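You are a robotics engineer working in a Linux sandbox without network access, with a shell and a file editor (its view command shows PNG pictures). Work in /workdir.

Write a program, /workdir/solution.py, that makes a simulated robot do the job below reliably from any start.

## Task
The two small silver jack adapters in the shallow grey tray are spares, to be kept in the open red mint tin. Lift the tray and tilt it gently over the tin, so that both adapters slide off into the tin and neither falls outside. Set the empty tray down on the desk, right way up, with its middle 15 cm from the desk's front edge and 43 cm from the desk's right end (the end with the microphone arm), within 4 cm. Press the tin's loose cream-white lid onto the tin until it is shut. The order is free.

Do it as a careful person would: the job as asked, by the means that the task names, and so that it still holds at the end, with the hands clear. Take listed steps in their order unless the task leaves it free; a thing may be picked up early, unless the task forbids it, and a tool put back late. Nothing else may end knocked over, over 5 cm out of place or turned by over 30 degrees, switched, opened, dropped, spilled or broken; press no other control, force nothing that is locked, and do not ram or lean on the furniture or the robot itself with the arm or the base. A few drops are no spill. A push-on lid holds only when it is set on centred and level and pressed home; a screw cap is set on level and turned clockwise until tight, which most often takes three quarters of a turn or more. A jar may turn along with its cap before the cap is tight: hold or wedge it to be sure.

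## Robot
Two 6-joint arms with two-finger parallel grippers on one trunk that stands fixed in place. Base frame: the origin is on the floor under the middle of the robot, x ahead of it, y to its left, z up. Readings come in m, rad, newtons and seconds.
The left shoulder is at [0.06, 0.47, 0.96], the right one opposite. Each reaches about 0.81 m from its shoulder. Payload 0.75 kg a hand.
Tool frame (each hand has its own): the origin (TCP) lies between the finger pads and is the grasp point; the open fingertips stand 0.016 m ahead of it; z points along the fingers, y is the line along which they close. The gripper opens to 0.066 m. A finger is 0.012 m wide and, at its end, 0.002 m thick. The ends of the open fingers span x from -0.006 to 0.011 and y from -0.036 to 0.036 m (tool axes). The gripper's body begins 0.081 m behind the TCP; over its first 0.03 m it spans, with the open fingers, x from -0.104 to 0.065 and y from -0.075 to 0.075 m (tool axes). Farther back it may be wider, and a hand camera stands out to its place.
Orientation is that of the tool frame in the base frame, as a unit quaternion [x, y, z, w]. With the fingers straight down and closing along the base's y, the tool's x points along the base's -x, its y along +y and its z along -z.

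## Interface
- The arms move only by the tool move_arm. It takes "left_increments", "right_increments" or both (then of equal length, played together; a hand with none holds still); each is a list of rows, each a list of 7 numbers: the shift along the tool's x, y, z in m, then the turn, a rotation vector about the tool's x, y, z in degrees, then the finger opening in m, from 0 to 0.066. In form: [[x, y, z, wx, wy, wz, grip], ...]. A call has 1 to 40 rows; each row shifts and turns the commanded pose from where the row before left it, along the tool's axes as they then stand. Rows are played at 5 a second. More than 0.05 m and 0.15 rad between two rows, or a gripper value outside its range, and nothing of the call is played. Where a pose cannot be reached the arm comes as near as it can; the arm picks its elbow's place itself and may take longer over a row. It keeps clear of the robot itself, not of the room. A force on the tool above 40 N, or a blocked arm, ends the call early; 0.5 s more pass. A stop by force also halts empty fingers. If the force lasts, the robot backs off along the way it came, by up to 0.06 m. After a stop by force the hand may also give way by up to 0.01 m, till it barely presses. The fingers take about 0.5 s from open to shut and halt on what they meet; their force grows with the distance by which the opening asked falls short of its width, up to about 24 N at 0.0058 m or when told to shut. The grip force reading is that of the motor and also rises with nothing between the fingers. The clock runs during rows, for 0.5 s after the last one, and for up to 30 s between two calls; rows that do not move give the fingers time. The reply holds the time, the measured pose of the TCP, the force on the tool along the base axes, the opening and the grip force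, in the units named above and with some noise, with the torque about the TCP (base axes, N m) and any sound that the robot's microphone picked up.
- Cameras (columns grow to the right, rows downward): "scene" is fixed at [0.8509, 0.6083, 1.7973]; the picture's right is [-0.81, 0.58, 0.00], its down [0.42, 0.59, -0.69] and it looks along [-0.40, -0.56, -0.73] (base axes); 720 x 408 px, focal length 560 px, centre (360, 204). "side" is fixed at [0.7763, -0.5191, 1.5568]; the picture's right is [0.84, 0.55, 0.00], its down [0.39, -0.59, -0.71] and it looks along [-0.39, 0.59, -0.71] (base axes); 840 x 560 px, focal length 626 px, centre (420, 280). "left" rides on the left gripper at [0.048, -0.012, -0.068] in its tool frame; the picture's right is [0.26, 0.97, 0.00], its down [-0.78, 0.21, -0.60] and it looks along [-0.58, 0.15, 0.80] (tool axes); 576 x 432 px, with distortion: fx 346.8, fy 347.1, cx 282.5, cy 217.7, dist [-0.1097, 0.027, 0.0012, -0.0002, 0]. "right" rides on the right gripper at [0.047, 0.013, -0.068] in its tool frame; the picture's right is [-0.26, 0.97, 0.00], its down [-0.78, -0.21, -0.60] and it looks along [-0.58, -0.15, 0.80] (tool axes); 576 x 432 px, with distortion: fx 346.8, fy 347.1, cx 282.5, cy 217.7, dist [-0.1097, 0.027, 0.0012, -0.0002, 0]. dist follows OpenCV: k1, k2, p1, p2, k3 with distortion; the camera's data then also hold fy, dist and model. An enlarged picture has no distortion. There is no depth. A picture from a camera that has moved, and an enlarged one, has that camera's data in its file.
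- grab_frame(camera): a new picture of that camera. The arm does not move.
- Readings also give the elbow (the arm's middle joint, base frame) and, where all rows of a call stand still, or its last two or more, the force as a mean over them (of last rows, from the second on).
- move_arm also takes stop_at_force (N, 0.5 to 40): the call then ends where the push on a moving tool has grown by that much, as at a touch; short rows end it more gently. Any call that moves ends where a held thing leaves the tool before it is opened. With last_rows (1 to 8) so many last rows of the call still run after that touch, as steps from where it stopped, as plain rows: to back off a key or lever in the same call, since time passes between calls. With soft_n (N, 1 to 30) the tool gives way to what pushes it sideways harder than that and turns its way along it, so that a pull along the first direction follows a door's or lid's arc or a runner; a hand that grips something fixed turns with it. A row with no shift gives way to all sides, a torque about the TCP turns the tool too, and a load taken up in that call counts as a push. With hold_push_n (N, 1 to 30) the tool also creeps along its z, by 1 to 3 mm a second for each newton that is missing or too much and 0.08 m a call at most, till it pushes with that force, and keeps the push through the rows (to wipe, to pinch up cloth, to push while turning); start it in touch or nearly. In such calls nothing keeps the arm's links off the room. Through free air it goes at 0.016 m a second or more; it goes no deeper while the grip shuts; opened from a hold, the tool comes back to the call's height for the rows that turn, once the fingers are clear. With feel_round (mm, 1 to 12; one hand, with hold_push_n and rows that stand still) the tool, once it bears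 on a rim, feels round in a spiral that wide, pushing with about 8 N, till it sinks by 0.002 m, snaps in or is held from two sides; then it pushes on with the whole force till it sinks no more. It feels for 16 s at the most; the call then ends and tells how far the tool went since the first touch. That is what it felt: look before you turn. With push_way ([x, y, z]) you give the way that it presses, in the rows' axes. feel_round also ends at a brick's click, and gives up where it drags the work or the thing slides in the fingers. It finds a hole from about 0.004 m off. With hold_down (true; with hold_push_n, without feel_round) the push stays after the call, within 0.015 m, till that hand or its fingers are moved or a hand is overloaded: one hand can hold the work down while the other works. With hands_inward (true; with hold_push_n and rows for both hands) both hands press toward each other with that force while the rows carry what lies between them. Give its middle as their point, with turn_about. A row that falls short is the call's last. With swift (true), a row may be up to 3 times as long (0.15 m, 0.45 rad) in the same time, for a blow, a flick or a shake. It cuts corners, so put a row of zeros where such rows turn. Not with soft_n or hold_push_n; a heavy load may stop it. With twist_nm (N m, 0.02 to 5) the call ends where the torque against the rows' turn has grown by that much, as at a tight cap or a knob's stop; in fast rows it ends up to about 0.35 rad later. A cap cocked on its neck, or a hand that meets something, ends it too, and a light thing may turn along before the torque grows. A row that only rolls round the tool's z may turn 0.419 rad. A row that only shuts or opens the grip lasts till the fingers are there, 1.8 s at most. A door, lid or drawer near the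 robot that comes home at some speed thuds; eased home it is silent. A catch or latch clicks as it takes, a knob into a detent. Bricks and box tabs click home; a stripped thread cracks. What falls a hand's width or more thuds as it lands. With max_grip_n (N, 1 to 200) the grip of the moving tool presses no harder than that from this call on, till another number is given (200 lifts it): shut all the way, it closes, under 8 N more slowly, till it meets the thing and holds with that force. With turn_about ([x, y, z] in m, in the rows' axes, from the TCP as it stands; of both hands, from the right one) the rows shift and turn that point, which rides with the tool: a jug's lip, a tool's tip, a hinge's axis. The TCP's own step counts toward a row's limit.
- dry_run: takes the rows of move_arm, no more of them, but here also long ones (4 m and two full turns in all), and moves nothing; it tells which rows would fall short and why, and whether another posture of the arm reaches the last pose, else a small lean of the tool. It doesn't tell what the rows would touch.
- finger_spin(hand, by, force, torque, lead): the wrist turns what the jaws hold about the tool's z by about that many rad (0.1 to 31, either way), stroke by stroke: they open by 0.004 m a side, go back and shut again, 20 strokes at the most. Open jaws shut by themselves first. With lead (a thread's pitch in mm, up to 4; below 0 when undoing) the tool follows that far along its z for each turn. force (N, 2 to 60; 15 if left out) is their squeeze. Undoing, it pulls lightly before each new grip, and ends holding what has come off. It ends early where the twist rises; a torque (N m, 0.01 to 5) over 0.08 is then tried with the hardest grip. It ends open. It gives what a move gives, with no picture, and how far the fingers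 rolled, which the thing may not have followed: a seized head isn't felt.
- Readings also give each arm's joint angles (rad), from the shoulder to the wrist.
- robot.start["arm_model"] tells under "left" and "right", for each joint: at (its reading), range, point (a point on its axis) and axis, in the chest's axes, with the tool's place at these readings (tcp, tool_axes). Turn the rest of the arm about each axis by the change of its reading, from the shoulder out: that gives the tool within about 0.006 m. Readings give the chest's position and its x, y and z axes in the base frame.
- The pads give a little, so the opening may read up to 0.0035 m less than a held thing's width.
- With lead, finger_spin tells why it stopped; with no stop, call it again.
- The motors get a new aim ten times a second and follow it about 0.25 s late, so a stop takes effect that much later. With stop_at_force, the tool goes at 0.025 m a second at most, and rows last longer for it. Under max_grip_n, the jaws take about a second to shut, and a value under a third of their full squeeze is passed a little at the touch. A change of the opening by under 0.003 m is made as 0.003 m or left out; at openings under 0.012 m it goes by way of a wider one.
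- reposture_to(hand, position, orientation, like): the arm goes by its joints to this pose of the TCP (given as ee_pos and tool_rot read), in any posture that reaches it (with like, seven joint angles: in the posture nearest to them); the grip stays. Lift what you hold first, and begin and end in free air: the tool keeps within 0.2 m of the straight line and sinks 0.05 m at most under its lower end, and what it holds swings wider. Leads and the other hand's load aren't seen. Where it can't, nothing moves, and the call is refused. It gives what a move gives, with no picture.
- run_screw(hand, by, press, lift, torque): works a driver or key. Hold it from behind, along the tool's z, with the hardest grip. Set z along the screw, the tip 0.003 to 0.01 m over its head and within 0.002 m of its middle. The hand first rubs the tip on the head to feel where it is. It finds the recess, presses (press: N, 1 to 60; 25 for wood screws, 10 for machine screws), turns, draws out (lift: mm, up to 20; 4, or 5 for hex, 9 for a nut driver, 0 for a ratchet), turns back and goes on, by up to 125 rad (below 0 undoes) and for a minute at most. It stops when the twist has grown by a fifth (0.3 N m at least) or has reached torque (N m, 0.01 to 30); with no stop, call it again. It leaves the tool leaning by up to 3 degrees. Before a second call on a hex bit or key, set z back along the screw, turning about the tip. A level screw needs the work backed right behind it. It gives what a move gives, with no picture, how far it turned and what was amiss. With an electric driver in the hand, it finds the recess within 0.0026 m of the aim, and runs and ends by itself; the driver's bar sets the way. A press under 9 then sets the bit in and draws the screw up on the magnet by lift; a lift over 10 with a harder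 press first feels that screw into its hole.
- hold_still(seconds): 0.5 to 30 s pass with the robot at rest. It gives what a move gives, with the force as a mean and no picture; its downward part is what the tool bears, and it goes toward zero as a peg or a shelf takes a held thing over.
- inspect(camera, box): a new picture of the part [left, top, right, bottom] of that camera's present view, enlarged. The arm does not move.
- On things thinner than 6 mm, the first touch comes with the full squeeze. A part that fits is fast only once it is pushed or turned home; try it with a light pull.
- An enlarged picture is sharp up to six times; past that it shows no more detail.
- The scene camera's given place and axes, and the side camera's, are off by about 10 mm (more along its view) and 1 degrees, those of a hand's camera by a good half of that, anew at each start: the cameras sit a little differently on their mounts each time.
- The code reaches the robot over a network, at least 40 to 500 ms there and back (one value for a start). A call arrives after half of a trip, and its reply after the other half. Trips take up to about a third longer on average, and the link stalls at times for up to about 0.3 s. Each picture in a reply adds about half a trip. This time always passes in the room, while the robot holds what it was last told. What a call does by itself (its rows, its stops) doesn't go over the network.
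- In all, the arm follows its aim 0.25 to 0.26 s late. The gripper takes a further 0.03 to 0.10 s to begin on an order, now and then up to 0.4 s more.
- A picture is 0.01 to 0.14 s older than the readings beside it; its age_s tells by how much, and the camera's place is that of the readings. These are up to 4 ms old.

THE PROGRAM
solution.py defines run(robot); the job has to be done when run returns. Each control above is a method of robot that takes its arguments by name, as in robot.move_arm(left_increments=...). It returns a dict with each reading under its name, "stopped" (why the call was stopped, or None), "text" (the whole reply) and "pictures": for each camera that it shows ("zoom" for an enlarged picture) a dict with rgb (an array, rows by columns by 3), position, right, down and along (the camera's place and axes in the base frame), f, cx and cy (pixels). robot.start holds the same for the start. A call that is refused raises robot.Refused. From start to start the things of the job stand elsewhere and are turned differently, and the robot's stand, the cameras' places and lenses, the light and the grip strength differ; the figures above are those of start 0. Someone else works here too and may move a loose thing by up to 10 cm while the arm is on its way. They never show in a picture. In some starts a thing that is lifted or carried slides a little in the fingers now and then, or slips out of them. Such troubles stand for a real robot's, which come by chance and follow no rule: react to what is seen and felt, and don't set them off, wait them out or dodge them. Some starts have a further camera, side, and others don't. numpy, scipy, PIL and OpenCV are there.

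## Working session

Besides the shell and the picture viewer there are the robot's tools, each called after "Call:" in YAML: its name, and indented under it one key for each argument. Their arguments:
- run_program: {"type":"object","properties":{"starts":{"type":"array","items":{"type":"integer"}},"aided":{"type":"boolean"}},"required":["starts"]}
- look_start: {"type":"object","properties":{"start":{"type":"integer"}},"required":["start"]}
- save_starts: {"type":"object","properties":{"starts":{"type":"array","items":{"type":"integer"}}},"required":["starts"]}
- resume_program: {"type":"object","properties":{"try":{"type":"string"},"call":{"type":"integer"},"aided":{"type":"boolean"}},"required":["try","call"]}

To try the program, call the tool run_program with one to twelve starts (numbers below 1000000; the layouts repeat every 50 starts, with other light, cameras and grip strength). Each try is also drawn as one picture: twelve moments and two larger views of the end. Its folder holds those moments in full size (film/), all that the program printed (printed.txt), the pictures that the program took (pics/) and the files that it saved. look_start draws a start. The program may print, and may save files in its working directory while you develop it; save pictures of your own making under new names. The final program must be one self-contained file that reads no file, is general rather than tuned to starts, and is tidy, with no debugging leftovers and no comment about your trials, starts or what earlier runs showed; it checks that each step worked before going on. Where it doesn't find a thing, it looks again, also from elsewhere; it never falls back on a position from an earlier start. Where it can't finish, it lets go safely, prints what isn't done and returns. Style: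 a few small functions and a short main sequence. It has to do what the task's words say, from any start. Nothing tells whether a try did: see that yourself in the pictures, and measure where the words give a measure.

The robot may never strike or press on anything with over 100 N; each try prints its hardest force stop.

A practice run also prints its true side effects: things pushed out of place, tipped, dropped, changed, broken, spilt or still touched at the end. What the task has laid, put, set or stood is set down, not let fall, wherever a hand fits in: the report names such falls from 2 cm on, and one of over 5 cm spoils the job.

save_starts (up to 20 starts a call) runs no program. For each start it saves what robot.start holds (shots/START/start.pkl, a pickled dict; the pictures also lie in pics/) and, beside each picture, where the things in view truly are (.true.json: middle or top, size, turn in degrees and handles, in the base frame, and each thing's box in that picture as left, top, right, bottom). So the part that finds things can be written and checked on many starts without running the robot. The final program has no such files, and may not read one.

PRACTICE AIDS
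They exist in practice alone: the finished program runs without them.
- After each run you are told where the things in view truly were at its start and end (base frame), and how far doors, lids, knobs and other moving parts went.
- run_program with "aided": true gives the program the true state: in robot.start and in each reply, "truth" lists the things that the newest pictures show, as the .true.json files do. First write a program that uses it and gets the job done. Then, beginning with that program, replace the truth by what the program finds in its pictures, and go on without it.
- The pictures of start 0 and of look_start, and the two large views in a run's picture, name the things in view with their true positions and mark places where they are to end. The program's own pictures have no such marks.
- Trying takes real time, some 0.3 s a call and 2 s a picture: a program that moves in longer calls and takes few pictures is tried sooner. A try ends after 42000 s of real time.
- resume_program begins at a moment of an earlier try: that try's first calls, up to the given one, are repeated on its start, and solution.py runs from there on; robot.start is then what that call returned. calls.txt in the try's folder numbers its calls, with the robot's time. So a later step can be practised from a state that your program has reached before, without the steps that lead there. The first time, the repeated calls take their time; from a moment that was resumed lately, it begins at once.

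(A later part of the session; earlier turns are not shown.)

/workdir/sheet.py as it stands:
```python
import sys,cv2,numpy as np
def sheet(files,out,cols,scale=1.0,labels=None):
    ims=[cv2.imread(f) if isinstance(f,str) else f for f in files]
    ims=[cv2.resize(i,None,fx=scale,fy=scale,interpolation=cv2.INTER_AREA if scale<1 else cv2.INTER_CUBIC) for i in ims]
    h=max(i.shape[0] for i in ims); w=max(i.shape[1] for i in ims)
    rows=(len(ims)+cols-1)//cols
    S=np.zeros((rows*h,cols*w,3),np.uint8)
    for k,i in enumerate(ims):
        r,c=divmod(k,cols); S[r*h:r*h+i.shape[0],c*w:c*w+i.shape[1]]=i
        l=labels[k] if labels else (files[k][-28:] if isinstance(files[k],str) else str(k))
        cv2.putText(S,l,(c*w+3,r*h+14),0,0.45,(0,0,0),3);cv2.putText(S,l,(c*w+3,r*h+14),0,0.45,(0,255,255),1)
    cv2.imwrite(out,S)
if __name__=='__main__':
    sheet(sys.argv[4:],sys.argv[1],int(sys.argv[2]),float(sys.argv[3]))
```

View /workdir/v/a.png

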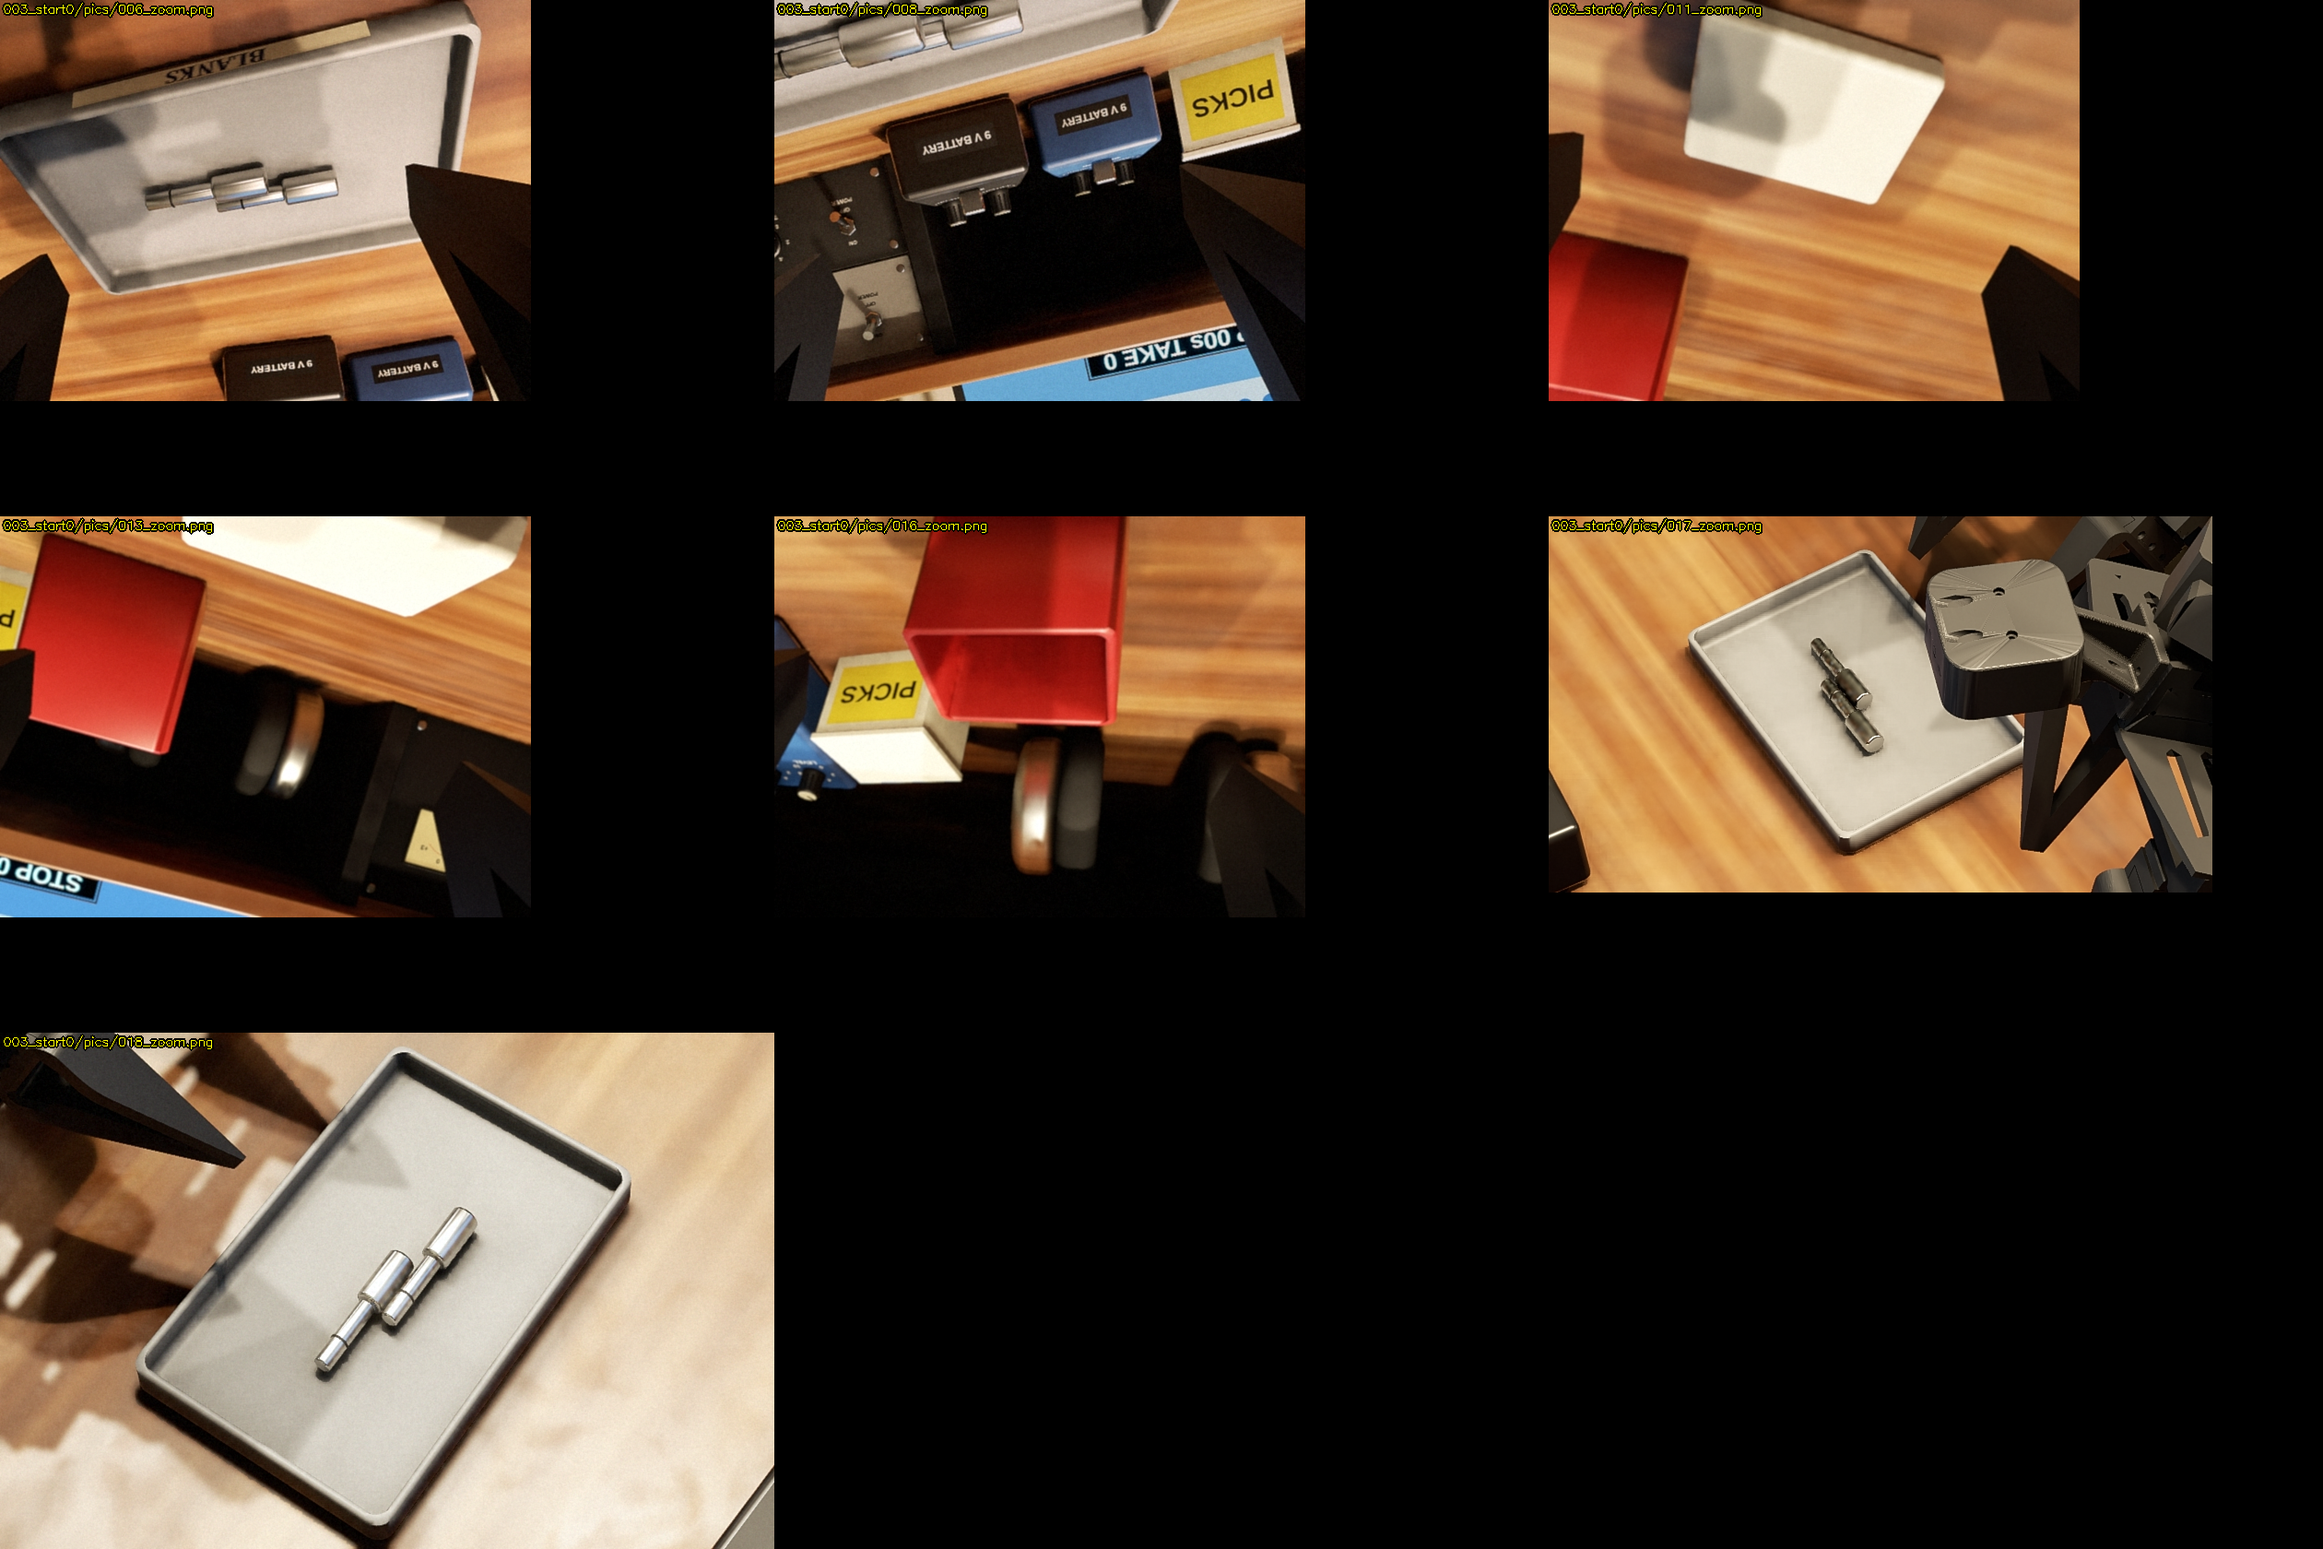

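```bash
cd /workdir; cat > kin0.py <<'E'
import numpy as np,pickle
from scipy.spatial.transform import Rotation as Rot
d=pickle.load(open('shots/0/start.pkl','rb'))
np.set_printoptions(precision=4,suppress=True)
for h in('left','right'):
    m=d['arm_model'][h]
    P=np.array(m['point']);A=np.array(m['axis']);q=np.array(m['at'])
    # zero configuration
    T=np.eye(4)
    pts=[];ax=[]
    for i in range(7):
        pts.append(T[:3,:3]@P[i]+T[:3,3]);ax.append(T[:3,:3]@A[i])
        S=np.eye(4);S[:3,:3]=Rot.from_rotvec(-q[i]*A[i]/max(1e-9,np.linalg.norm(A[i]))).as_matrix();S[:3,3]=P[i]-S[:3,:3]@P[i]
        T=T@S
    print(h);print(np.array(pts));print(np.array(ax));print(T[:3,:3]@m['tcp']+T[:3,3]);print(T[:3,:3]@np.array(m['tool_axes']).T)
E
python3 kin0.py; python3 -c "import mujoco" ; python3 -c "import matplotlib"; python3 -c "import numba"; which gcc g++ cc
```

```text
left
[[ 0.06    0.47   -0.048 ]
 [ 0.06    0.47    0.    ]
 [ 0.06    0.47    0.    ]
 [ 0.1196  0.4701  0.3   ]
 [ 0.1195  0.47    0.5   ]
 [ 0.1196  0.47    0.6   ]
 [ 0.1196  0.47    0.7047]]
[[ 0.      0.     -1.    ]
 [-0.      1.      0.    ]
 [ 0.      0.      0.    ]
 [-0.      1.      0.    ]
 [ 0.      0.     -1.    ]
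 [-0.0001  1.      0.    ]
 [ 0.0001  0.0001 -1.    ]]
[0.1195 0.47   0.7997]
[[ 1.      0.0008 -0.0009]
 [-0.0008  1.     -0.0001]
 [ 0.0009  0.0001  1.    ]]
right
[[ 0.06   -0.47   -0.0481]
 [ 0.06   -0.47    0.    ]
 [ 0.06   -0.47    0.    ]
 [ 0.1196 -0.47    0.3   ]
 [ 0.1196 -0.47    0.4999]
 [ 0.1196 -0.47    0.5999]
 [ 0.1195 -0.47    0.7047]]
[[ 0.      0.      1.    ]
 [ 0.0001  1.0001  0.    ]
 [ 0.      0.      0.    ]
 [ 0.0001  1.0001  0.    ]
 [-0.     -0.      1.    ]
 [ 0.      1.      0.    ]
 [ 0.     -0.      1.    ]]
[ 0.1194 -0.47    0.7998]
[[ 1.     -0.0008 -0.0008]
 [ 0.0009  1.     -0.    ]
 [ 0.0008  0.0001  1.    ]]Traceback (most recent call last):
  File "<string>", line 1, in <module>
    import matplotlib
ModuleNotFoundError: No module named 'matplotlib'
Traceback (most recent call last):
  File "<string>", line 1, in <module>
    import numba
ModuleNotFoundError: No module named 'numba'
which: no gcc in (/usr/local/sbin:/usr/local/bin:/usr/sbin:/usr/bin:/sbin:/bin)
which: no g++ in (/usr/local/sbin:/usr/local/bin:/usr/sbin:/usr/bin:/sbin:/bin)
which: no cc in (/usr/local/sbin:/usr/local/bin:/usr/sbin:/usr/bin:/sbin:/bin)
```

```bash
cd /workdir; python3 -c "import mujoco; print(mujoco.__version__)"; python3 --version
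```

```text
3.10.0
Python 3.13.15
```

```bash
cd /workdir; cat > poursim.py <<'E'
import mujoco, numpy as np, sys
from scipy.spatial.transform import Rotation as Rot
# tray frame: origin at outer pouring corner, floor underside; +x along long wall, +y along short wall, +z up
def xml(rng,tinyaw):
    mu=rng.uniform(0.25,0.9); kind=rng.choice(['cylinder','cylinder','capsule','box'],p=[.35,.35,.1,.2])
    def ad(x,y,flip):
        if kind=='box': g='<geom type="box" size="0.0095 0.00475 0.00475" pos="-0.0135 0 0" density="6000"/><geom type="cylinder" size="0.0032" fromto="-0.004 0 0 0.023 0 0" density="7000"/>'
        elif kind=='capsule': g='<geom type="cylinder" size="0.00475" fromto="-0.023 0 0 -0.004 0 0" density="7000"/><geom type="capsule" size="0.0032" fromto="-0.004 0 0 0.02 0 0" density="7000"/>'
        else: g='<geom type="cylinder" size="0.00475" fromto="-0.023 0 0 -0.004 0 0" density="7000"/><geom type="cylinder" size="0.0032" fromto="-0.004 0 0 0.023 0 0" density="7000"/>'
        return f'<body><freejoint/>{g}</body>'
    w=0.0025
    return f'''<mujoco><option timestep="0.001" cone="elliptic" impratio="5" integrator="implicitfast"/>
<default><geom friction="{mu} 0.002 {rng.uniform(0.00002,0.0004)}" condim="{rng.choice([4,6])}" solref="{rng.uniform(0.003,0.008)} 1"/></default>
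<worldbody><geom type="plane" size="1 1 .1" contype="2" conaffinity="1"/>
<body euler="0 0 {tinyaw}"><geom type="box" size=".0325 .025 .001" pos="0 0 .001" contype="2" conaffinity="1"/>
<geom type="box" size=".001 .025 .035" pos=".0315 0 .035" contype="2" conaffinity="1"/><geom type="box" size=".001 .025 .035" pos="-.0315 0 .035" contype="2" conaffinity="1"/>
<geom type="box" size=".0325 .001 .035" pos="0 .024 .035" contype="2" conaffinity="1"/><geom type="box" size=".0325 .001 .035" pos="0 -.024 .035" contype="2" conaffinity="1"/></body>
<body gravcomp="1"><freejoint/><inertial pos="0 0 0" mass="100" diaginertia="10 10 10"/>
<geom type="box" size=".075 .05 .0015" pos=".075 .05 .0015" contype="4" conaffinity="1"/>
<geom type="box" size=".075 {w/2} .007" pos=".075 {w/2} .007" contype="4" conaffinity="1"/><geom type="box" size=".075 {w/2} .007" pos=".075 {.1-w/2} .007" contype="4" conaffinity="1"/>
<geom type="box" size="{w/2} .05 .007" pos="{w/2} .05 .007" contype="4" conaffinity="1"/><geom type="box" size="{w/2} .05 .007" pos="{.15-w/2} .05 .007" contype="4" conaffinity="1"/></body>
{ad(0,0,0)}{ad(0,0,0)}</worldbody></mujoco>''',(round(mu,2),str(kind))
def orient(theta,psi):
    # downhill direction in tray plane: -(sin psi, cos psi); in the world it points along +x
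    d=-np.array([np.sin(psi),np.cos(psi)])
    return Rot.from_euler('y',theta)*Rot.from_euler('z',-np.arctan2(d[1],d[0]))
LIP=np.array([0,0,0.014])
def trial(seed,psi=45,psi0=None,tinyaw=90,off=(0,0),depth=0.01,tmax=135,rate=20,err=0.003,flip=False,trace=False):
    rng=np.random.default_rng(seed)
    x,info=xml(rng,tinyaw+rng.normal()*2);m=mujoco.MjModel.from_xml_string(x);d=mujoco.MjData(m)
    e=rng.normal(size=3)*err; psi+=rng.normal()*3
    if psi0 is None: psi0=psi
    def P(t):
        th=np.clip((t-0.2)*rate,0,tmax)
        ps=np.interp(th,[0,25,60],[psi0,psi0,psi])
        R=orient(np.radians(th),np.radians(ps))
        z=0.07+np.interp(th,[0,50,80,200],[0.025,0.015,-depth,-depth])
        return np.array([off[0],off[1],z])+e-R.apply(LIP),R
    p,R=P(0)
    side=rng.choice([-1,1])
    for k,(a,b) in enumerate([(0.091,0.05),(0.066,0.05+side*0.009)]):
        if flip: a=0.15-a
        d.qpos[7+7*k:10+7*k]=p+R.apply([a+rng.normal()*0.001,b,0.008]);d.qpos[10+7*k:14+7*k]=(R*Rot.from_euler('z',np.pi*flip+rng.normal()*0.02)).as_quat(scalar_first=True)
    T=0.2+tmax/rate+0.8;dt=0.02;left=[None,None]
    for t in np.arange(0,T,dt):
        p,R=P(t);p2,R2=P(t+dt)
        d.qpos[:3]=p;d.qpos[3:7]=R.as_quat(scalar_first=True);d.qvel[:3]=(p2-p)/dt;d.qvel[3:6]=(R.inv()*R2).as_rotvec()/dt
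        mujoco.mj_step(m,d,20)
        for k in range(2):
            c=d.xipos[3+k]
            if left[k] is None and c[2]<0.07-depth-0.012: left[k]=(round((t-0.2)*rate),np.round(c[:2]*1000))
    res=''
    for k in range(2):
        c=Rot.from_euler('z',-tinyaw,degrees=True).apply(d.xipos[3+k])
        res+='I' if abs(c[0])<0.031 and abs(c[1])<0.024 and c[2]<0.045 else ('S' if c[2]>0.045 else 'O')
    return res,info,left
if __name__=='__main__':
    import time;t=time.time()
    for s in range(10): print(trial(s,off=(0.0,0.0)))
    print(time.time()-t)
E
python3 poursim.py
```

```text
('OI', (0.43, 'cylinder'), [(116, array([45., 59.])), (120, array([15., 19.]))])
('OI', (0.87, 'cylinder'), [(91, array([17., 53.])), (92, array([15.,  6.]))])
('OS', (0.44, 'box'), [(120, array([43., 28.])), None])
('II', (0.4, 'box'), [(119, array([14., -6.])), (120, array([12.,  9.]))])
('IS', (0.58, 'box'), [(122, array([13., 17.])), None])
('OI', (0.78, 'cylinder'), [(109, array([36., 32.])), (117, array([16.,  8.]))])
('OS', (0.47, 'cylinder'), [(116, array([55., 57.])), None])
('OI', (0.83, 'capsule'), [(95, array([15., 68.])), (96, array([16., 15.]))])
('OI', (0.89, 'cylinder'), [(124, array([47., 53.])), (125, array([17., 12.]))])
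('OI', (0.44, 'cylinder'), [(117, array([46., 57.])), (119, array([17., 12.]))])
4.211976766586304
```

```bash
cd /workdir; cat > scan.py <<'E'
import sys,numpy as np
from multiprocessing import Pool
from collections import Counter
from poursim import trial
def f(a): return trial(a[0],**a[1])
def scan(cfgs,n=40):
    with Pool(2) as p:
        for c in cfgs:
            r=p.map(f,[(s,c) for s in range(n)])
            L=np.array([[l[0],*l[1]] for x in r for l in x[2] if l is not None])
            print(c,dict(Counter(x[0] for x in r)),'theta',np.percentile(L[:,0],[5,50,95]).round(),'x',np.percentile(L[:,1],[5,50,95]).round(),'y',np.percentile(L[:,2],[5,50,95]).round(),flush=True)
if __name__=='__main__':
    scan([dict(psi=p,psi0=p0,tinyaw=ty,off=o,depth=dp) for p,p0,ty,o,dp in [
     (45,45,90,(-0.003,-0.008),0.012),(60,60,90,(-0.003,0),0.012),(75,75,90,(-0.003,0.01),0.005),(60,60,0,(-0.01,0),0.012),(75,75,0,(-0.01,0.005),0.005),
     (60,90,90,(-0.003,0),0.012),(45,90,90,(-0.003,0),0.012),(30,90,90,(-0.003,-0.01),0.012),(15,90,90,(-0.003,-0.02),0.005),(90,90,0,(-0.01,0.05),-0.003),(0,0,90,(-0.003,-0.078),-0.003)]])
E
time python3 scan.py
```

```text
{'psi': 45, 'psi0': 45, 'tinyaw': 90, 'off': (-0.003, -0.008), 'depth': 0.012} {'OI': 23, 'SS': 1, 'II': 13, 'OS': 3} theta [ 92. 116. 125.] x [ 8. 16. 47.] y [-2. 10. 52.]
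{'psi': 60, 'psi0': 60, 'tinyaw': 90, 'off': (-0.003, 0), 'depth': 0.012} {'OS': 17, 'IS': 6, 'II': 6, 'OI': 9, 'SI': 2} theta [104. 112. 135.] x [ 8. 16. 59.] y [-7. 16. 50.]
{'psi': 75, 'psi0': 75, 'tinyaw': 90, 'off': (-0.003, 0.01), 'depth': 0.005} {'SS': 1, 'IS': 7, 'OI': 14, 'II': 4, 'OS': 8, 'SI': 2, 'SO': 2, 'IO': 2} theta [ 97. 108. 123.] x [ 9. 15. 73.] y [-35.   5.  39.]
{'psi': 60, 'psi0': 60, 'tinyaw': 0, 'off': (-0.01, 0), 'depth': 0.012} {'OI': 14, 'II': 20, 'IS': 3, 'SI': 1, 'OS': 2} theta [106. 114. 123.] x [ 9. 16. 52.] y [-5.  7. 48.]
{'psi': 75, 'psi0': 75, 'tinyaw': 0, 'off': (-0.01, 0.005), 'depth': 0.005} {'II': 21, 'IS': 2, 'OO': 2, 'OI': 10, 'OS': 2, 'IO': 3} theta [ 99. 108. 136.] x [ 4. 14. 58.] y [-40.   2.  28.]
{'psi': 60, 'psi0': 90, 'tinyaw': 90, 'off': (-0.003, 0), 'depth': 0.012} {'II': 13, 'OS': 8, 'IS': 5, 'OI': 4, 'SS': 2, 'SI': 4, 'IO': 3, 'SO': 1} theta [100. 113. 128.] x [ 9. 15. 45.] y [-25. -10.  25.]
{'psi': 45, 'psi0': 90, 'tinyaw': 90, 'off': (-0.003, 0), 'depth': 0.012} {'II': 24, 'OI': 6, 'IO': 4, 'SS': 2, 'SI': 3, 'OS': 1} theta [ 96. 112. 122.] x [ 8. 14. 45.] y [-9.  8. 33.]
{'psi': 30, 'psi0': 90, 'tinyaw': 90, 'off': (-0.003, -0.01), 'depth': 0.012} {'II': 20, 'OO': 6, 'OI': 10, 'SI': 1, 'OS': 1, 'IO': 2} theta [ 95. 104. 119.] x [ 8. 16. 25.] y [-11.  10.  61.]
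{'psi': 15, 'psi0': 90, 'tinyaw': 90, 'off': (-0.003, -0.02), 'depth': 0.005} {'II': 20, 'OO': 10, 'OI': 8, 'OS': 1, 'SI': 1} theta [ 94.  98. 122.] x [ 8. 14. 25.] y [-6.  7. 63.]
{'psi': 90, 'psi0': 90, 'tinyaw': 0, 'off': (-0.01, 0.05), 'depth': -0.003} {'II': 20, 'OI': 6, 'IO': 6, 'OO': 8} theta [ 98. 110. 111.] x [ 3. 14. 21.] y [-44.  -1.  45.]
{'psi': 0, 'psi0': 0, 'tinyaw': 90, 'off': (-0.003, -0.078), 'depth': -0.003} {'II': 39, 'IS': 1} theta [ 88.  97. 122.] x [ 5. 10. 15.] y [-18.   3.  13.]
real	1m29.903s
user	2m50.742s
sys	0m0.152s
```

```bash
cd /workdir; cat > kin.py <<'E'
import numpy as np, pickle, time
from scipy.spatial.transform import Rotation as Rot
np.set_printoptions(precision=4,suppress=True,linewidth=200)
SIDE={'left':-1,'right':1}
LO=np.array([-3.054,-1.815,0.035,-3.054,-1.833,-3.054]);HI=np.array([3.054,1.222,3.107,3.054,2.199,3.054])
def rx(a): c,s=np.cos(a),np.sin(a);return np.array([[1,0,0],[0,c,-s],[0,s,c]])
def ry(a): c,s=np.cos(a),np.sin(a);return np.array([[c,0,s],[0,1,0],[-s,0,c]])
def rz(a): c,s=np.cos(a),np.sin(a);return np.array([[c,-s,0],[s,c,0],[0,0,1]])
def frame(R=np.eye(3),p=(0,0,0)):
    T=np.eye(4);T[:3,:3]=R;T[:3,3]=p;return T
def shoulder(h): return np.array([0.06,-0.47*SIDE[h],0.96])
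def fk(h,q,full=False):
    s=SIDE[h];R1=rz(s*q[0]);R2=R1@ry(q[1]);e=shoulder(h)+R2@[0.0596,0,0.3];R3=R2@ry(q[2]);w=e+R3@[0,0,0.3]
    R=R3@rz(s*q[3])@ry(q[4])@rz(s*q[5]);T=frame(R,w+0.2*R[:,2])
    return (T,e,w) if full else T
def ik(h,T,near=None):
    s=SIDE[h];w=T[:3,3]-0.2*T[:3,2]-shoulder(h);D=np.linalg.norm(w);a=np.hypot(0.0596,0.3);b=np.arctan2(0.0596,0.3)
    c=(D*D-a*a-0.09)/(0.6*a)
    if abs(c)>1: return None
    el=np.arccos(c);az=np.arctan2(w[1],w[0])
    q2=np.arctan2(np.hypot(w[0],w[1]),w[2])-np.arctan2(0.3*np.sin(el),a+0.3*c)-b;q3=el+b
    M=(rz(az)@ry(q2+q3)).T@T[:3,:3];out=[]
    for g in(1,-1):
        q=np.array([s*az,q2,q3,s*np.arctan2(g*M[1,2],g*M[0,2]),g*np.arccos(np.clip(M[2,2],-1,1)),s*np.arctan2(g*M[2,1],-g*M[2,0])])
        if (q>LO).all() and (q<HI).all(): out.append(q)
    if not out: return None
    if near is None: near=np.array([0.8,0.3,1.2,0,1.2,0.8])
    return min(out,key=lambda q:np.abs(q-near).sum())
def joints(r,h): return np.delete(r[h+'_joint angles'],2)
def pose(r,h): return frame(Rot.from_quat(r[h+'_tool_rot']).as_matrix(),r[h+'_ee_pos'])
def down(p,yaw=0,lean=0,roll=0):
    return frame(rz(np.radians(yaw))@ry(-np.radians(lean))@rx(np.radians(roll))@np.diag([-1,1,-1.]),p)
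def rows(A,B,g,v=0.025,w=0.12):
    rv=Rot.from_matrix(A[:3,:3].T@B[:3,:3]).as_rotvec()
    n=int(max(1,np.ceil(max(np.linalg.norm(B[:3,3]-A[:3,3])/v,np.linalg.norm(rv)/w))))
    out=[];R=A[:3,:3]
    for i in range(n):
        out.append([*(R.T@(B[:3,3]-A[:3,3])/n),*np.degrees(rv/n),g]);R=R@Rot.from_rotvec(rv/n).as_matrix()
    return [[float(x) for x in r] for r in out]
def campose(p): return frame(np.array([p['right'],p['down'],p['along']]).T,p['position'])
def thing(r,n): return [t for t in r['truth'] if t['name']==n][0]
E
cat > exp1.py <<'E'
def run(robot):
    r=robot.start;rng=np.random.default_rng(5);log=[]
    cmd={h:pose(r,h) for h in SIDE};mount={h:np.linalg.inv(cmd[h])@campose(r['pictures'][h]) for h in SIDE}
    tgt={'left':np.array(thing(r,'mint tin lid')['centre']),'right':np.array(thing(r,'badge blank tray')['centre'])}
    truth=r['truth']
    def go(h,T,g=0.066):
        nonlocal r
        r=robot.move_arm(**{h+'_increments':rows(cmd[h],T,g)+[[0,0,0,0,0,0,g]]});cmd[h]=T
        if r['stopped']: print('STOP',r['stopped'])
    def rec(h,z,tag):
        log.append(dict(h=h,tag=tag,cmd=cmd[h],r={k:v for k,v in r.items() if k not in('pictures','truth')},pic=list(z['pictures'].values())[0],truth=z['truth']))
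    for h in('right','left'):
        s=SIDE[h]
        go(h,down([0.26,-s*0.16,0.95],0,20))
        go(h,down(tgt[h]+[-0.1,0,0.12],0,10))
        for g in(0.066,0.04,0.02,0.0):
            go(h,cmd[h],g);go(h,cmd[h],g);rec(h,robot.grab_frame(camera=h),'fingers')
        rec(h,robot.inspect(camera=h,box=[200,100,380,235]),'tipzoom')
        n=0
        while n<16:
            T=down([0,0,0],s*rng.uniform(-30,110),rng.uniform(-15,40),rng.uniform(-20,20))
            C=T@mount[h];dist=rng.uniform(0.17,0.24)+(0.04 if h=='right' else 0)
            T[:3,3]=tgt[h]-dist*(C[:3,2]-0.25*C[:3,1])-C[:3,3]
            q=ik(h,T)
            if q is None or q[2]<0.6 or q[4]<0.35 or T[2,3]<0.9 or -s*T[1,3]<0.03: continue
            if h=='right' and T[2,3]>0.95: continue
            go(h,T,0.0);n+=1
            z=robot.grab_frame(camera=h);rec(h,z,'pose')
        go(h,down([0.26,-s*0.2,0.95],0,20))
    pickle.dump(dict(log=log,truth=truth),open('data.pkl','wb'))
E
cat kin.py exp1.py > solution.py
```

```text
(no output)
```

Call:
run_program:
  starts: [5,13,18]
  aided: true

```text
start 5: the program ran to its end; ended at 118 s after 96 calls; force stops 0; side effects: none; picture: runs/004_start5/film.png
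truly, at the start (base frame, m): badge blank tray middle [0.5, -0.18, 0.807], turned -90.0 degrees; mint tin middle [0.564, -0.014, 0.835], turned 71.0 degrees; jack adapter middle [0.5, -0.196, 0.809], turned -90.0 degrees; jack adapter middle [0.509, -0.171, 0.809], turned -90.0 degrees; studio desk top [0.52, -0.01, 0.8], turned -90.0 degrees; microphone boom middle [0.522, -0.336, 1.223], turned to 45.0 degrees (shut -5.0, open 45.0); mint tin lid middle [0.5, 0.1, 0.806], turned -90.0 degrees; headphones middle [0.521, 0.344, 0.842], turned -70.0 degrees
truly, at the end (base frame, m): badge blank tray middle [0.5, -0.18, 0.807], turned -90.0 degrees; mint tin middle [0.564, -0.014, 0.835], turned 71.0 degrees; jack adapter middle [0.5, -0.196, 0.809], turned -90.0 degrees; jack adapter middle [0.509, -0.171, 0.809], turned -90.0 degrees; studio desk top [0.52, -0.01, 0.8], turned -90.0 degrees; headphones middle [0.521, 0.344, 0.842], turned -70.0 degrees; mint tin lid middle [0.5, 0.1, 0.806], turned -90.0 degrees; right arrow key middle [0.367, -0.091, 0.678], slid to -0.0 (shut 0.0, open 0.002); m key middle [0.392, 0.093, 0.678], slid to -0.0 (shut 0.0, open 0.002); down arrow key middle [0.367, -0.072, 0.678], slid to -0.0 (shut 0.0, open 0.002); comma key middle [0.392, 0.073, 0.678], slid to -0.0 (shut 0.0, open 0.002); j key middle [0.412, 0.098, 0.678], slid to -0.0 (shut 0.0, open 0.002); up arrow key middle [0.387, -0.072, 0.678], slid to -0.0 (shut 0.0, open 0.002); left arrow key middle [0.367, -0.052, 0.678], slid to -0.0 (shut 0.0, open 0.002); right alt key middle [0.367, 0.034, 0.678], slid to -0.0 (shut 0.0, open 0.002); k key middle [0.412, 0.078, 0.678], slid to -0.0 (shut 0.0, open 0.002)
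truly, parts that move: microphone boom turns from -5 (shut) to 45 (open) degrees: 45 at the start, 45 to 45 on the way, 45 at the end; right arrow key slides from 0 (shut) to 2 (open) mm: -0 at the start, -0 to -0 on the way, -0 at the end; down arrow key slides from 0 (shut) to 2 (open) mm: -0 at the start, -0 to -0 on the way, -0 at the end; left arrow key slides from 0 (shut) to 2 (open) mm: -0 at the start, -0 to -0 on the way, -0 at the end; right control key slides from 0 (shut) to 2 (open) mm: -0 at the start, -0 to -0 on the way, -0 at the end; right alt key slides from 0 (shut) to 2 (open) mm: -0 at the start, -0 to -0 on the way, -0 at the end; space bar slides from 0 (shut) to 2 (open) mm: -0 at the start, -0 to -0 on the way, -0 at the end; gate pedal footswitch slides from 0 (shut) to 4 (open) mm: -0 at the start, -0 to -0 on the way, -0 at the end

start 13: the program ran to its end; ended at 124 s after 96 calls; force stops 0; side effects: none; picture: runs/004_start13/film.png
truly, at the start (base frame, m): badge blank tray middle [0.5, -0.13, 0.807], turned -90.0 degrees; mint tin middle [0.54, 0.013, 0.835], turned 37.0 degrees; jack adapter middle [0.5, -0.146, 0.809], turned -90.0 degrees; jack adapter middle [0.509, -0.121, 0.809], turned -90.0 degrees; studio desk top [0.52, 0.04, 0.8], turned -90.0 degrees; microphone boom middle [0.522, -0.286, 1.223], turned to 45.0 degrees (shut -5.0, open 45.0); mint tin lid middle [0.5, 0.15, 0.806], turned -90.0 degrees
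truly, at the end (base frame, m): badge blank tray middle [0.5, -0.13, 0.807], turned -90.0 degrees; mint tin middle [0.54, 0.013, 0.835], turned 37.0 degrees; jack adapter middle [0.5, -0.146, 0.809], turned -90.0 degrees; jack adapter middle [0.509, -0.121, 0.809], turned -90.0 degrees; studio desk top [0.52, 0.04, 0.8], turned -90.0 degrees; mint tin lid middle [0.5, 0.15, 0.806], turned -90.0 degrees; headphones middle [0.521, 0.394, 0.842], turned -70.0 degrees; slash key middle [0.392, 0.084, 0.678], slid to -0.0 (shut 0.0, open 0.002); computer keyboard middle [0.409, 0.12, 0.667], turned -90.0 degrees; semicolon key middle [0.412, 0.089, 0.678], slid to -0.0 (shut 0.0, open 0.002); right arrow key middle [0.367, -0.041, 0.678], slid to -0.0 (shut 0.0, open 0.002); apostrophe key middle [0.412, 0.07, 0.678], slid to -0.0 (shut 0.0, open 0.002); right shift key middle [0.392, 0.044, 0.678], slid to -0.0 (shut 0.0, open 0.002); down arrow key middle [0.367, -0.022, 0.678], slid to -0.0 (shut 0.0, open 0.002); enter key middle [0.412, 0.037, 0.678], slid to -0.0 (shut 0.0, open 0.002); up arrow key middle [0.387, -0.022, 0.678], slid to -0.0 (shut 0.0, open 0.002)
truly, parts that move: microphone boom turns from -5 (shut) to 45 (open) degrees: 45 at the start, 45 to 45 on the way, 45 at the end; right arrow key slides from 0 (shut) to 2 (open) mm: -0 at the start, -0 to -0 on the way, -0 at the end; down arrow key slides from 0 (shut) to 2 (open) mm: -0 at the start, -0 to -0 on the way, -0 at the end; left arrow key slides from 0 (shut) to 2 (open) mm: -0 at the start, -0 to -0 on the way, -0 at the end; right control key slides from 0 (shut) to 2 (open) mm: -0 at the start, -0 to -0 on the way, -0 at the end; right alt key slides from 0 (shut) to 2 (open) mm: -0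 at the start, -0 to -0 on the way, -0 at the end; gate pedal footswitch slides from 0 (shut) to 4 (open) mm: -0 at the start, -0 to -0 on the way, -0 at the end; space bar slides from 0 (shut) to 2 (open) mm: -0 at the start, -0 to -0 on the way, -0 at the end

start 18: the program ran to its end; ended at 123 s after 96 calls; force stops 0; side effects: none; picture: runs/004_start18/film.png
truly, at the start (base frame, m): badge blank tray middle [0.5, -0.13, 0.807], turned -90.0 degrees; mint tin middle [0.422, 0.06, 0.835], turned 8.0 degrees; jack adapter middle [0.5, -0.146, 0.809], turned -90.0 degrees; jack adapter middle [0.509, -0.121, 0.809], turned -90.0 degrees; studio desk top [0.52, 0.04, 0.8], turned -90.0 degrees; microphone boom middle [0.522, -0.286, 1.223], turned to 45.0 degrees (shut -5.0, open 45.0); mint tin lid middle [0.5, 0.15, 0.806], turned -90.0 degrees
truly, at the end (base frame, m): badge blank tray middle [0.5, -0.13, 0.807], turned -90.0 degrees; mint tin middle [0.381, -0.014, 0.835], turned 9.0 degrees; jack adapter middle [0.5, -0.146, 0.809], turned -90.0 degrees; jack adapter middle [0.509, -0.121, 0.809], turned -90.0 degrees; studio desk top [0.52, 0.04, 0.8], turned -90.0 degrees; mint tin lid middle [0.5, 0.15, 0.806], turned -90.0 degrees; space bar middle [0.367, 0.16, 0.678], slid to -0.0 (shut 0.0, open 0.002); right alt key middle [0.367, 0.084, 0.678], slid to -0.0 (shut 0.0, open 0.002); headphones middle [0.521, 0.395, 0.842], turned -70.0 degrees; slash key middle [0.391, 0.084, 0.678], slid to -0.0 (shut 0.0, open 0.002); right control key middle [0.367, 0.054, 0.678], slid to -0.0 (shut 0.0, open 0.002); computer keyboard middle [0.409, 0.12, 0.667], turned -90.0 degrees; semicolon key middle [0.412, 0.089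, 0.678], slid to -0.0 (shut 0.0, open 0.002); right arrow key middle [0.367, -0.041, 0.678], slid to -0.0 (shut 0.0, open 0.002); apostrophe key middle [0.412, 0.07, 0.678], slid to -0.0 (shut 0.0, open 0.002); right shift key middle [0.391, 0.044, 0.678], slid to -0.0 (shut 0.0, open 0.002)
truly, parts that move: microphone boom turns from -5 (shut) to 45 (open) degrees: 45 at the start, 45 to 45 on the way, 45 at the end; right arrow key slides from 0 (shut) to 2 (open) mm: -0 at the start, -0 to -0 on the way, -0 at the end; down arrow key slides from 0 (shut) to 2 (open) mm: -0 at the start, -0 to -0 on the way, -0 at the end; left arrow key slides from 0 (shut) to 2 (open) mm: -0 at the start, -0 to -0 on the way, -0 at the end; right control key slides from 0 (shut) to 2 (open) mm: -0 at the start, -0 to -0 on the way, -0 at the end; right alt key slides from 0 (shut) to 2 (open) mm: -0 at the start, -0 to -0 on the way, -0 at the end; gate pedal footswitch slides from 0 (shut) to 4 (open) mm: -0 at the start, -0 to -0 on the way, -0 at the end; space bar slides from 0 (shut) to 2 (open) mm: -0 at the start, -0 to -0 on the way, -0 at the end
```

```bash
cd /workdir; ls runs/004_start18 | head; cat > t1.py <<'E'
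from kin import *
from sheet import sheet
D=pickle.load(open('runs/004_start18/data.pkl','rb'))
for i,e in enumerate(D['log']):
    t=[x for x in e['truth'] if x['name']=='mint tin']
    h=e['h'];P=pose(e['r'],h)
    if i<24: print(i,h,e['r']['time_s'],e['r'][h+'_ee_pos'],t[0]['centre'] if t else None,e['r'][h+'_width'],np.round(1000*(P[:3,3]-e['cmd'][:3,3]),1),np.round(np.degrees(joints(e['r'],h)-ik(h,e['cmd'])),2),e['r'][h+'_contact_force'])
L=D['log']
sheet([L[i]['pic']['rgb'][:,:,::-1] for i in (0,1,3,4,8,30)],'v/a.png',3,0.9)
E
python3 t1.py
```

```text
calls.txt
data.pkl
film
film.png
pics
printed.txt
solution.py
0 right 6.6 [0.3994, -0.1314, 0.9306] [0.422, 0.06, 0.835] 0.066 [-0.6 -1.4  3.6] [-0.18 -0.92  0.75  0.22 -0.58 -0.14] [-12.5, -11.5, -1.3]
1 right 9.1 [0.3995, -0.1316, 0.9302] [0.422, 0.06, 0.835] 0.04 [-0.5 -1.6  3.2] [-0.18 -0.8   0.69  0.22 -0.35 -0.14] [-11.4, -11.1, -1.9]
2 right 11.7 [0.3993, -0.1316, 0.9297] [0.422, 0.06, 0.835] 0.02 [-0.7 -1.6  2.7] [-0.18 -0.57  0.46  0.22 -0.18 -0.14] [-11.7, -13.4, -2.1]
3 right 14.2 [0.3996, -0.1315, 0.9297] [0.422, 0.06, 0.835] 0.0 [-0.4 -1.5  2.7] [-0.18 -0.57  0.46  0.22 -0.18 -0.14] [-2.5, -3.8, 1.8]
4 right 14.2 [0.3996, -0.1315, 0.9297] [0.422, 0.06, 0.835] 0.0 [-0.4 -1.5  2.7] [-0.18 -0.57  0.46  0.22 -0.18 -0.14] [-2.5, -3.8, 1.8]
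5 right 18.1 [0.4755, -0.2367, 0.9204] [0.422, 0.06, 0.835] 0.0 [-2.2  0.6  2.1] [-0.05 -0.35  0.34  0.52  0.14 -0.31] [-16.4, -3.3, -1.5]
6 right 22.4 [0.4617, -0.0973, 0.9375] [0.422, 0.06, 0.835] 0.0 [-0.4 -1.3  1.2] [-0.15 -1.03  1.63  0.31 -1.11 -0.1 ] [-21.4, -22.9, -6.6]
7 right 25.6 [0.3838, -0.2423, 0.9105] [0.422, 0.06, 0.835] 0.0 [ 0.2  1.5 -6. ] [ 0.2   1.23 -0.11  0.96 -0.18 -0.76] [13.0, 8.3, -5.0]
8 right 27.7 [0.4457, -0.1646, 0.9351] [0.422, 0.06, 0.835] 0.0 [-1.5 -0.9  2.8] [-0.14 -0.61  0.53  0.51 -0.21 -0.55] [-14.9, -11.6, -3.2]
9 right 29.8 [0.4935, -0.1725, 0.9422] [0.422, 0.06, 0.835] 0.0 [-3.7  1.3  1.9] [ 0.25 -1.18  1.76  0.16 -1.06  0.07] [-25.3, -13.1, -5.7]
10 right 32.2 [0.3918, -0.2411, 0.9253] [0.422, 0.06, 0.835] 0.0 [-0.1  2.  -6.2] [ 0.13  1.38 -0.57  0.33  0.56  0.29] [13.8, 7.8, -2.6]
11 right 34.5 [0.4227, -0.1407, 0.9496] [0.422, 0.06, 0.835] 0.0 [-1.5 -0.8  3.2] [-0.17 -0.66  0.47  0.62 -0.23 -0.34] [-12.8, -15.6, -4.4]
12 right 36.5 [0.3889, -0.1567, 0.908] [0.422, 0.06, 0.835] 0.0 [ 0.4 -0.4 -8.7] [-0.23  1.42 -0.5   0.61  0.15 -0.52] [11.6, 13.9, -4.2]
13 right 39.5 [0.4787, -0.1978, 0.9445] [0.422, 0.06, 0.835] 0.0 [-2.4  1.2  2.7] [ 0.11 -0.62  0.56  0.5  -0.23 -0.03] [-18.0, -8.8, -3.5]
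14 right 42.6 [0.3399, -0.1607, 0.9197] [0.422, 0.06, 0.835] 0.0 [ 1.6  2.5 -5.2] [-0.05  1.37 -0.7   0.2   0.05  0.04] [7.9, 11.0, -4.2]
15 right 44.9 [0.3994, -0.1084, 0.9377] [0.422, 0.06, 0.835] 0.0 [-2.  -0.6  3.2] [ 0.02 -0.77  0.63  0.24 -0.34 -0.58] [-10.8, -14.3, -2.5]
16 right 48.4 [0.4329, -0.2402, 0.919] [0.422, 0.06, 0.835] 0.0 [-0.7  2.  -5.3] [ 0.02  0.87  0.08  1.4  -0.11 -1.21] [0.6, 2.0, -3.5]
17 right 50.6 [0.4813, -0.1489, 0.947] [0.422, 0.06, 0.835] 0.0 [ 0.4 -0.9  1.5] [-0.3  -0.27  0.17  0.7  -0.18 -0.3 ] [-20.8, -19.6, -7.4]
18 right 52.9 [0.4473, -0.2477, 0.9111] [0.422, 0.06, 0.835] 0.0 [-0.   3.4 -8.4] [ 0.12  1.8  -0.94  0.46  0.92 -0.15] [16.3, 6.2, -2.3]
19 right 56.4 [0.4354, -0.1347, 0.9378] [0.422, 0.06, 0.835] 0.0 [-0.7 -1.5  2.5] [-0.32 -0.62  0.51  0.53 -0.26 -0.47] [-14.0, -14.6, -3.6]
20 right 60.1 [0.4849, -0.1632, 0.9449] [0.422, 0.06, 0.835] 0.0 [-2.3  2.1  3.2] [ 0.13 -0.33 -0.03  0.66  0.31  0.26] [-21.4, -13.7, -5.0]
21 left 70.5 [0.3974, 0.1505, 0.9291] [0.422, 0.06, 0.835] 0.066 [-2.6  0.5  3.1] [ 0.06 -0.75  0.63  0.41 -0.13 -0.21] [-9.6, 9.3, -0.6]
22 left 73.1 [0.3976, 0.1503, 0.9291] [0.422, 0.06, 0.835] 0.04 [-2.4  0.3  3.1] [-0.05 -0.75  0.51  0.52 -0.13 -0.21] [-4.1, 3.0, 1.4]
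23 left 75.7 [0.3982, 0.1505, 0.9293] [0.422, 0.06, 0.835] 0.02 [-1.8  0.5  3.3] [ 0.06 -0.63  0.51  0.23 -0.13 -0.04] [-3.1, 3.6, 1.9]
```

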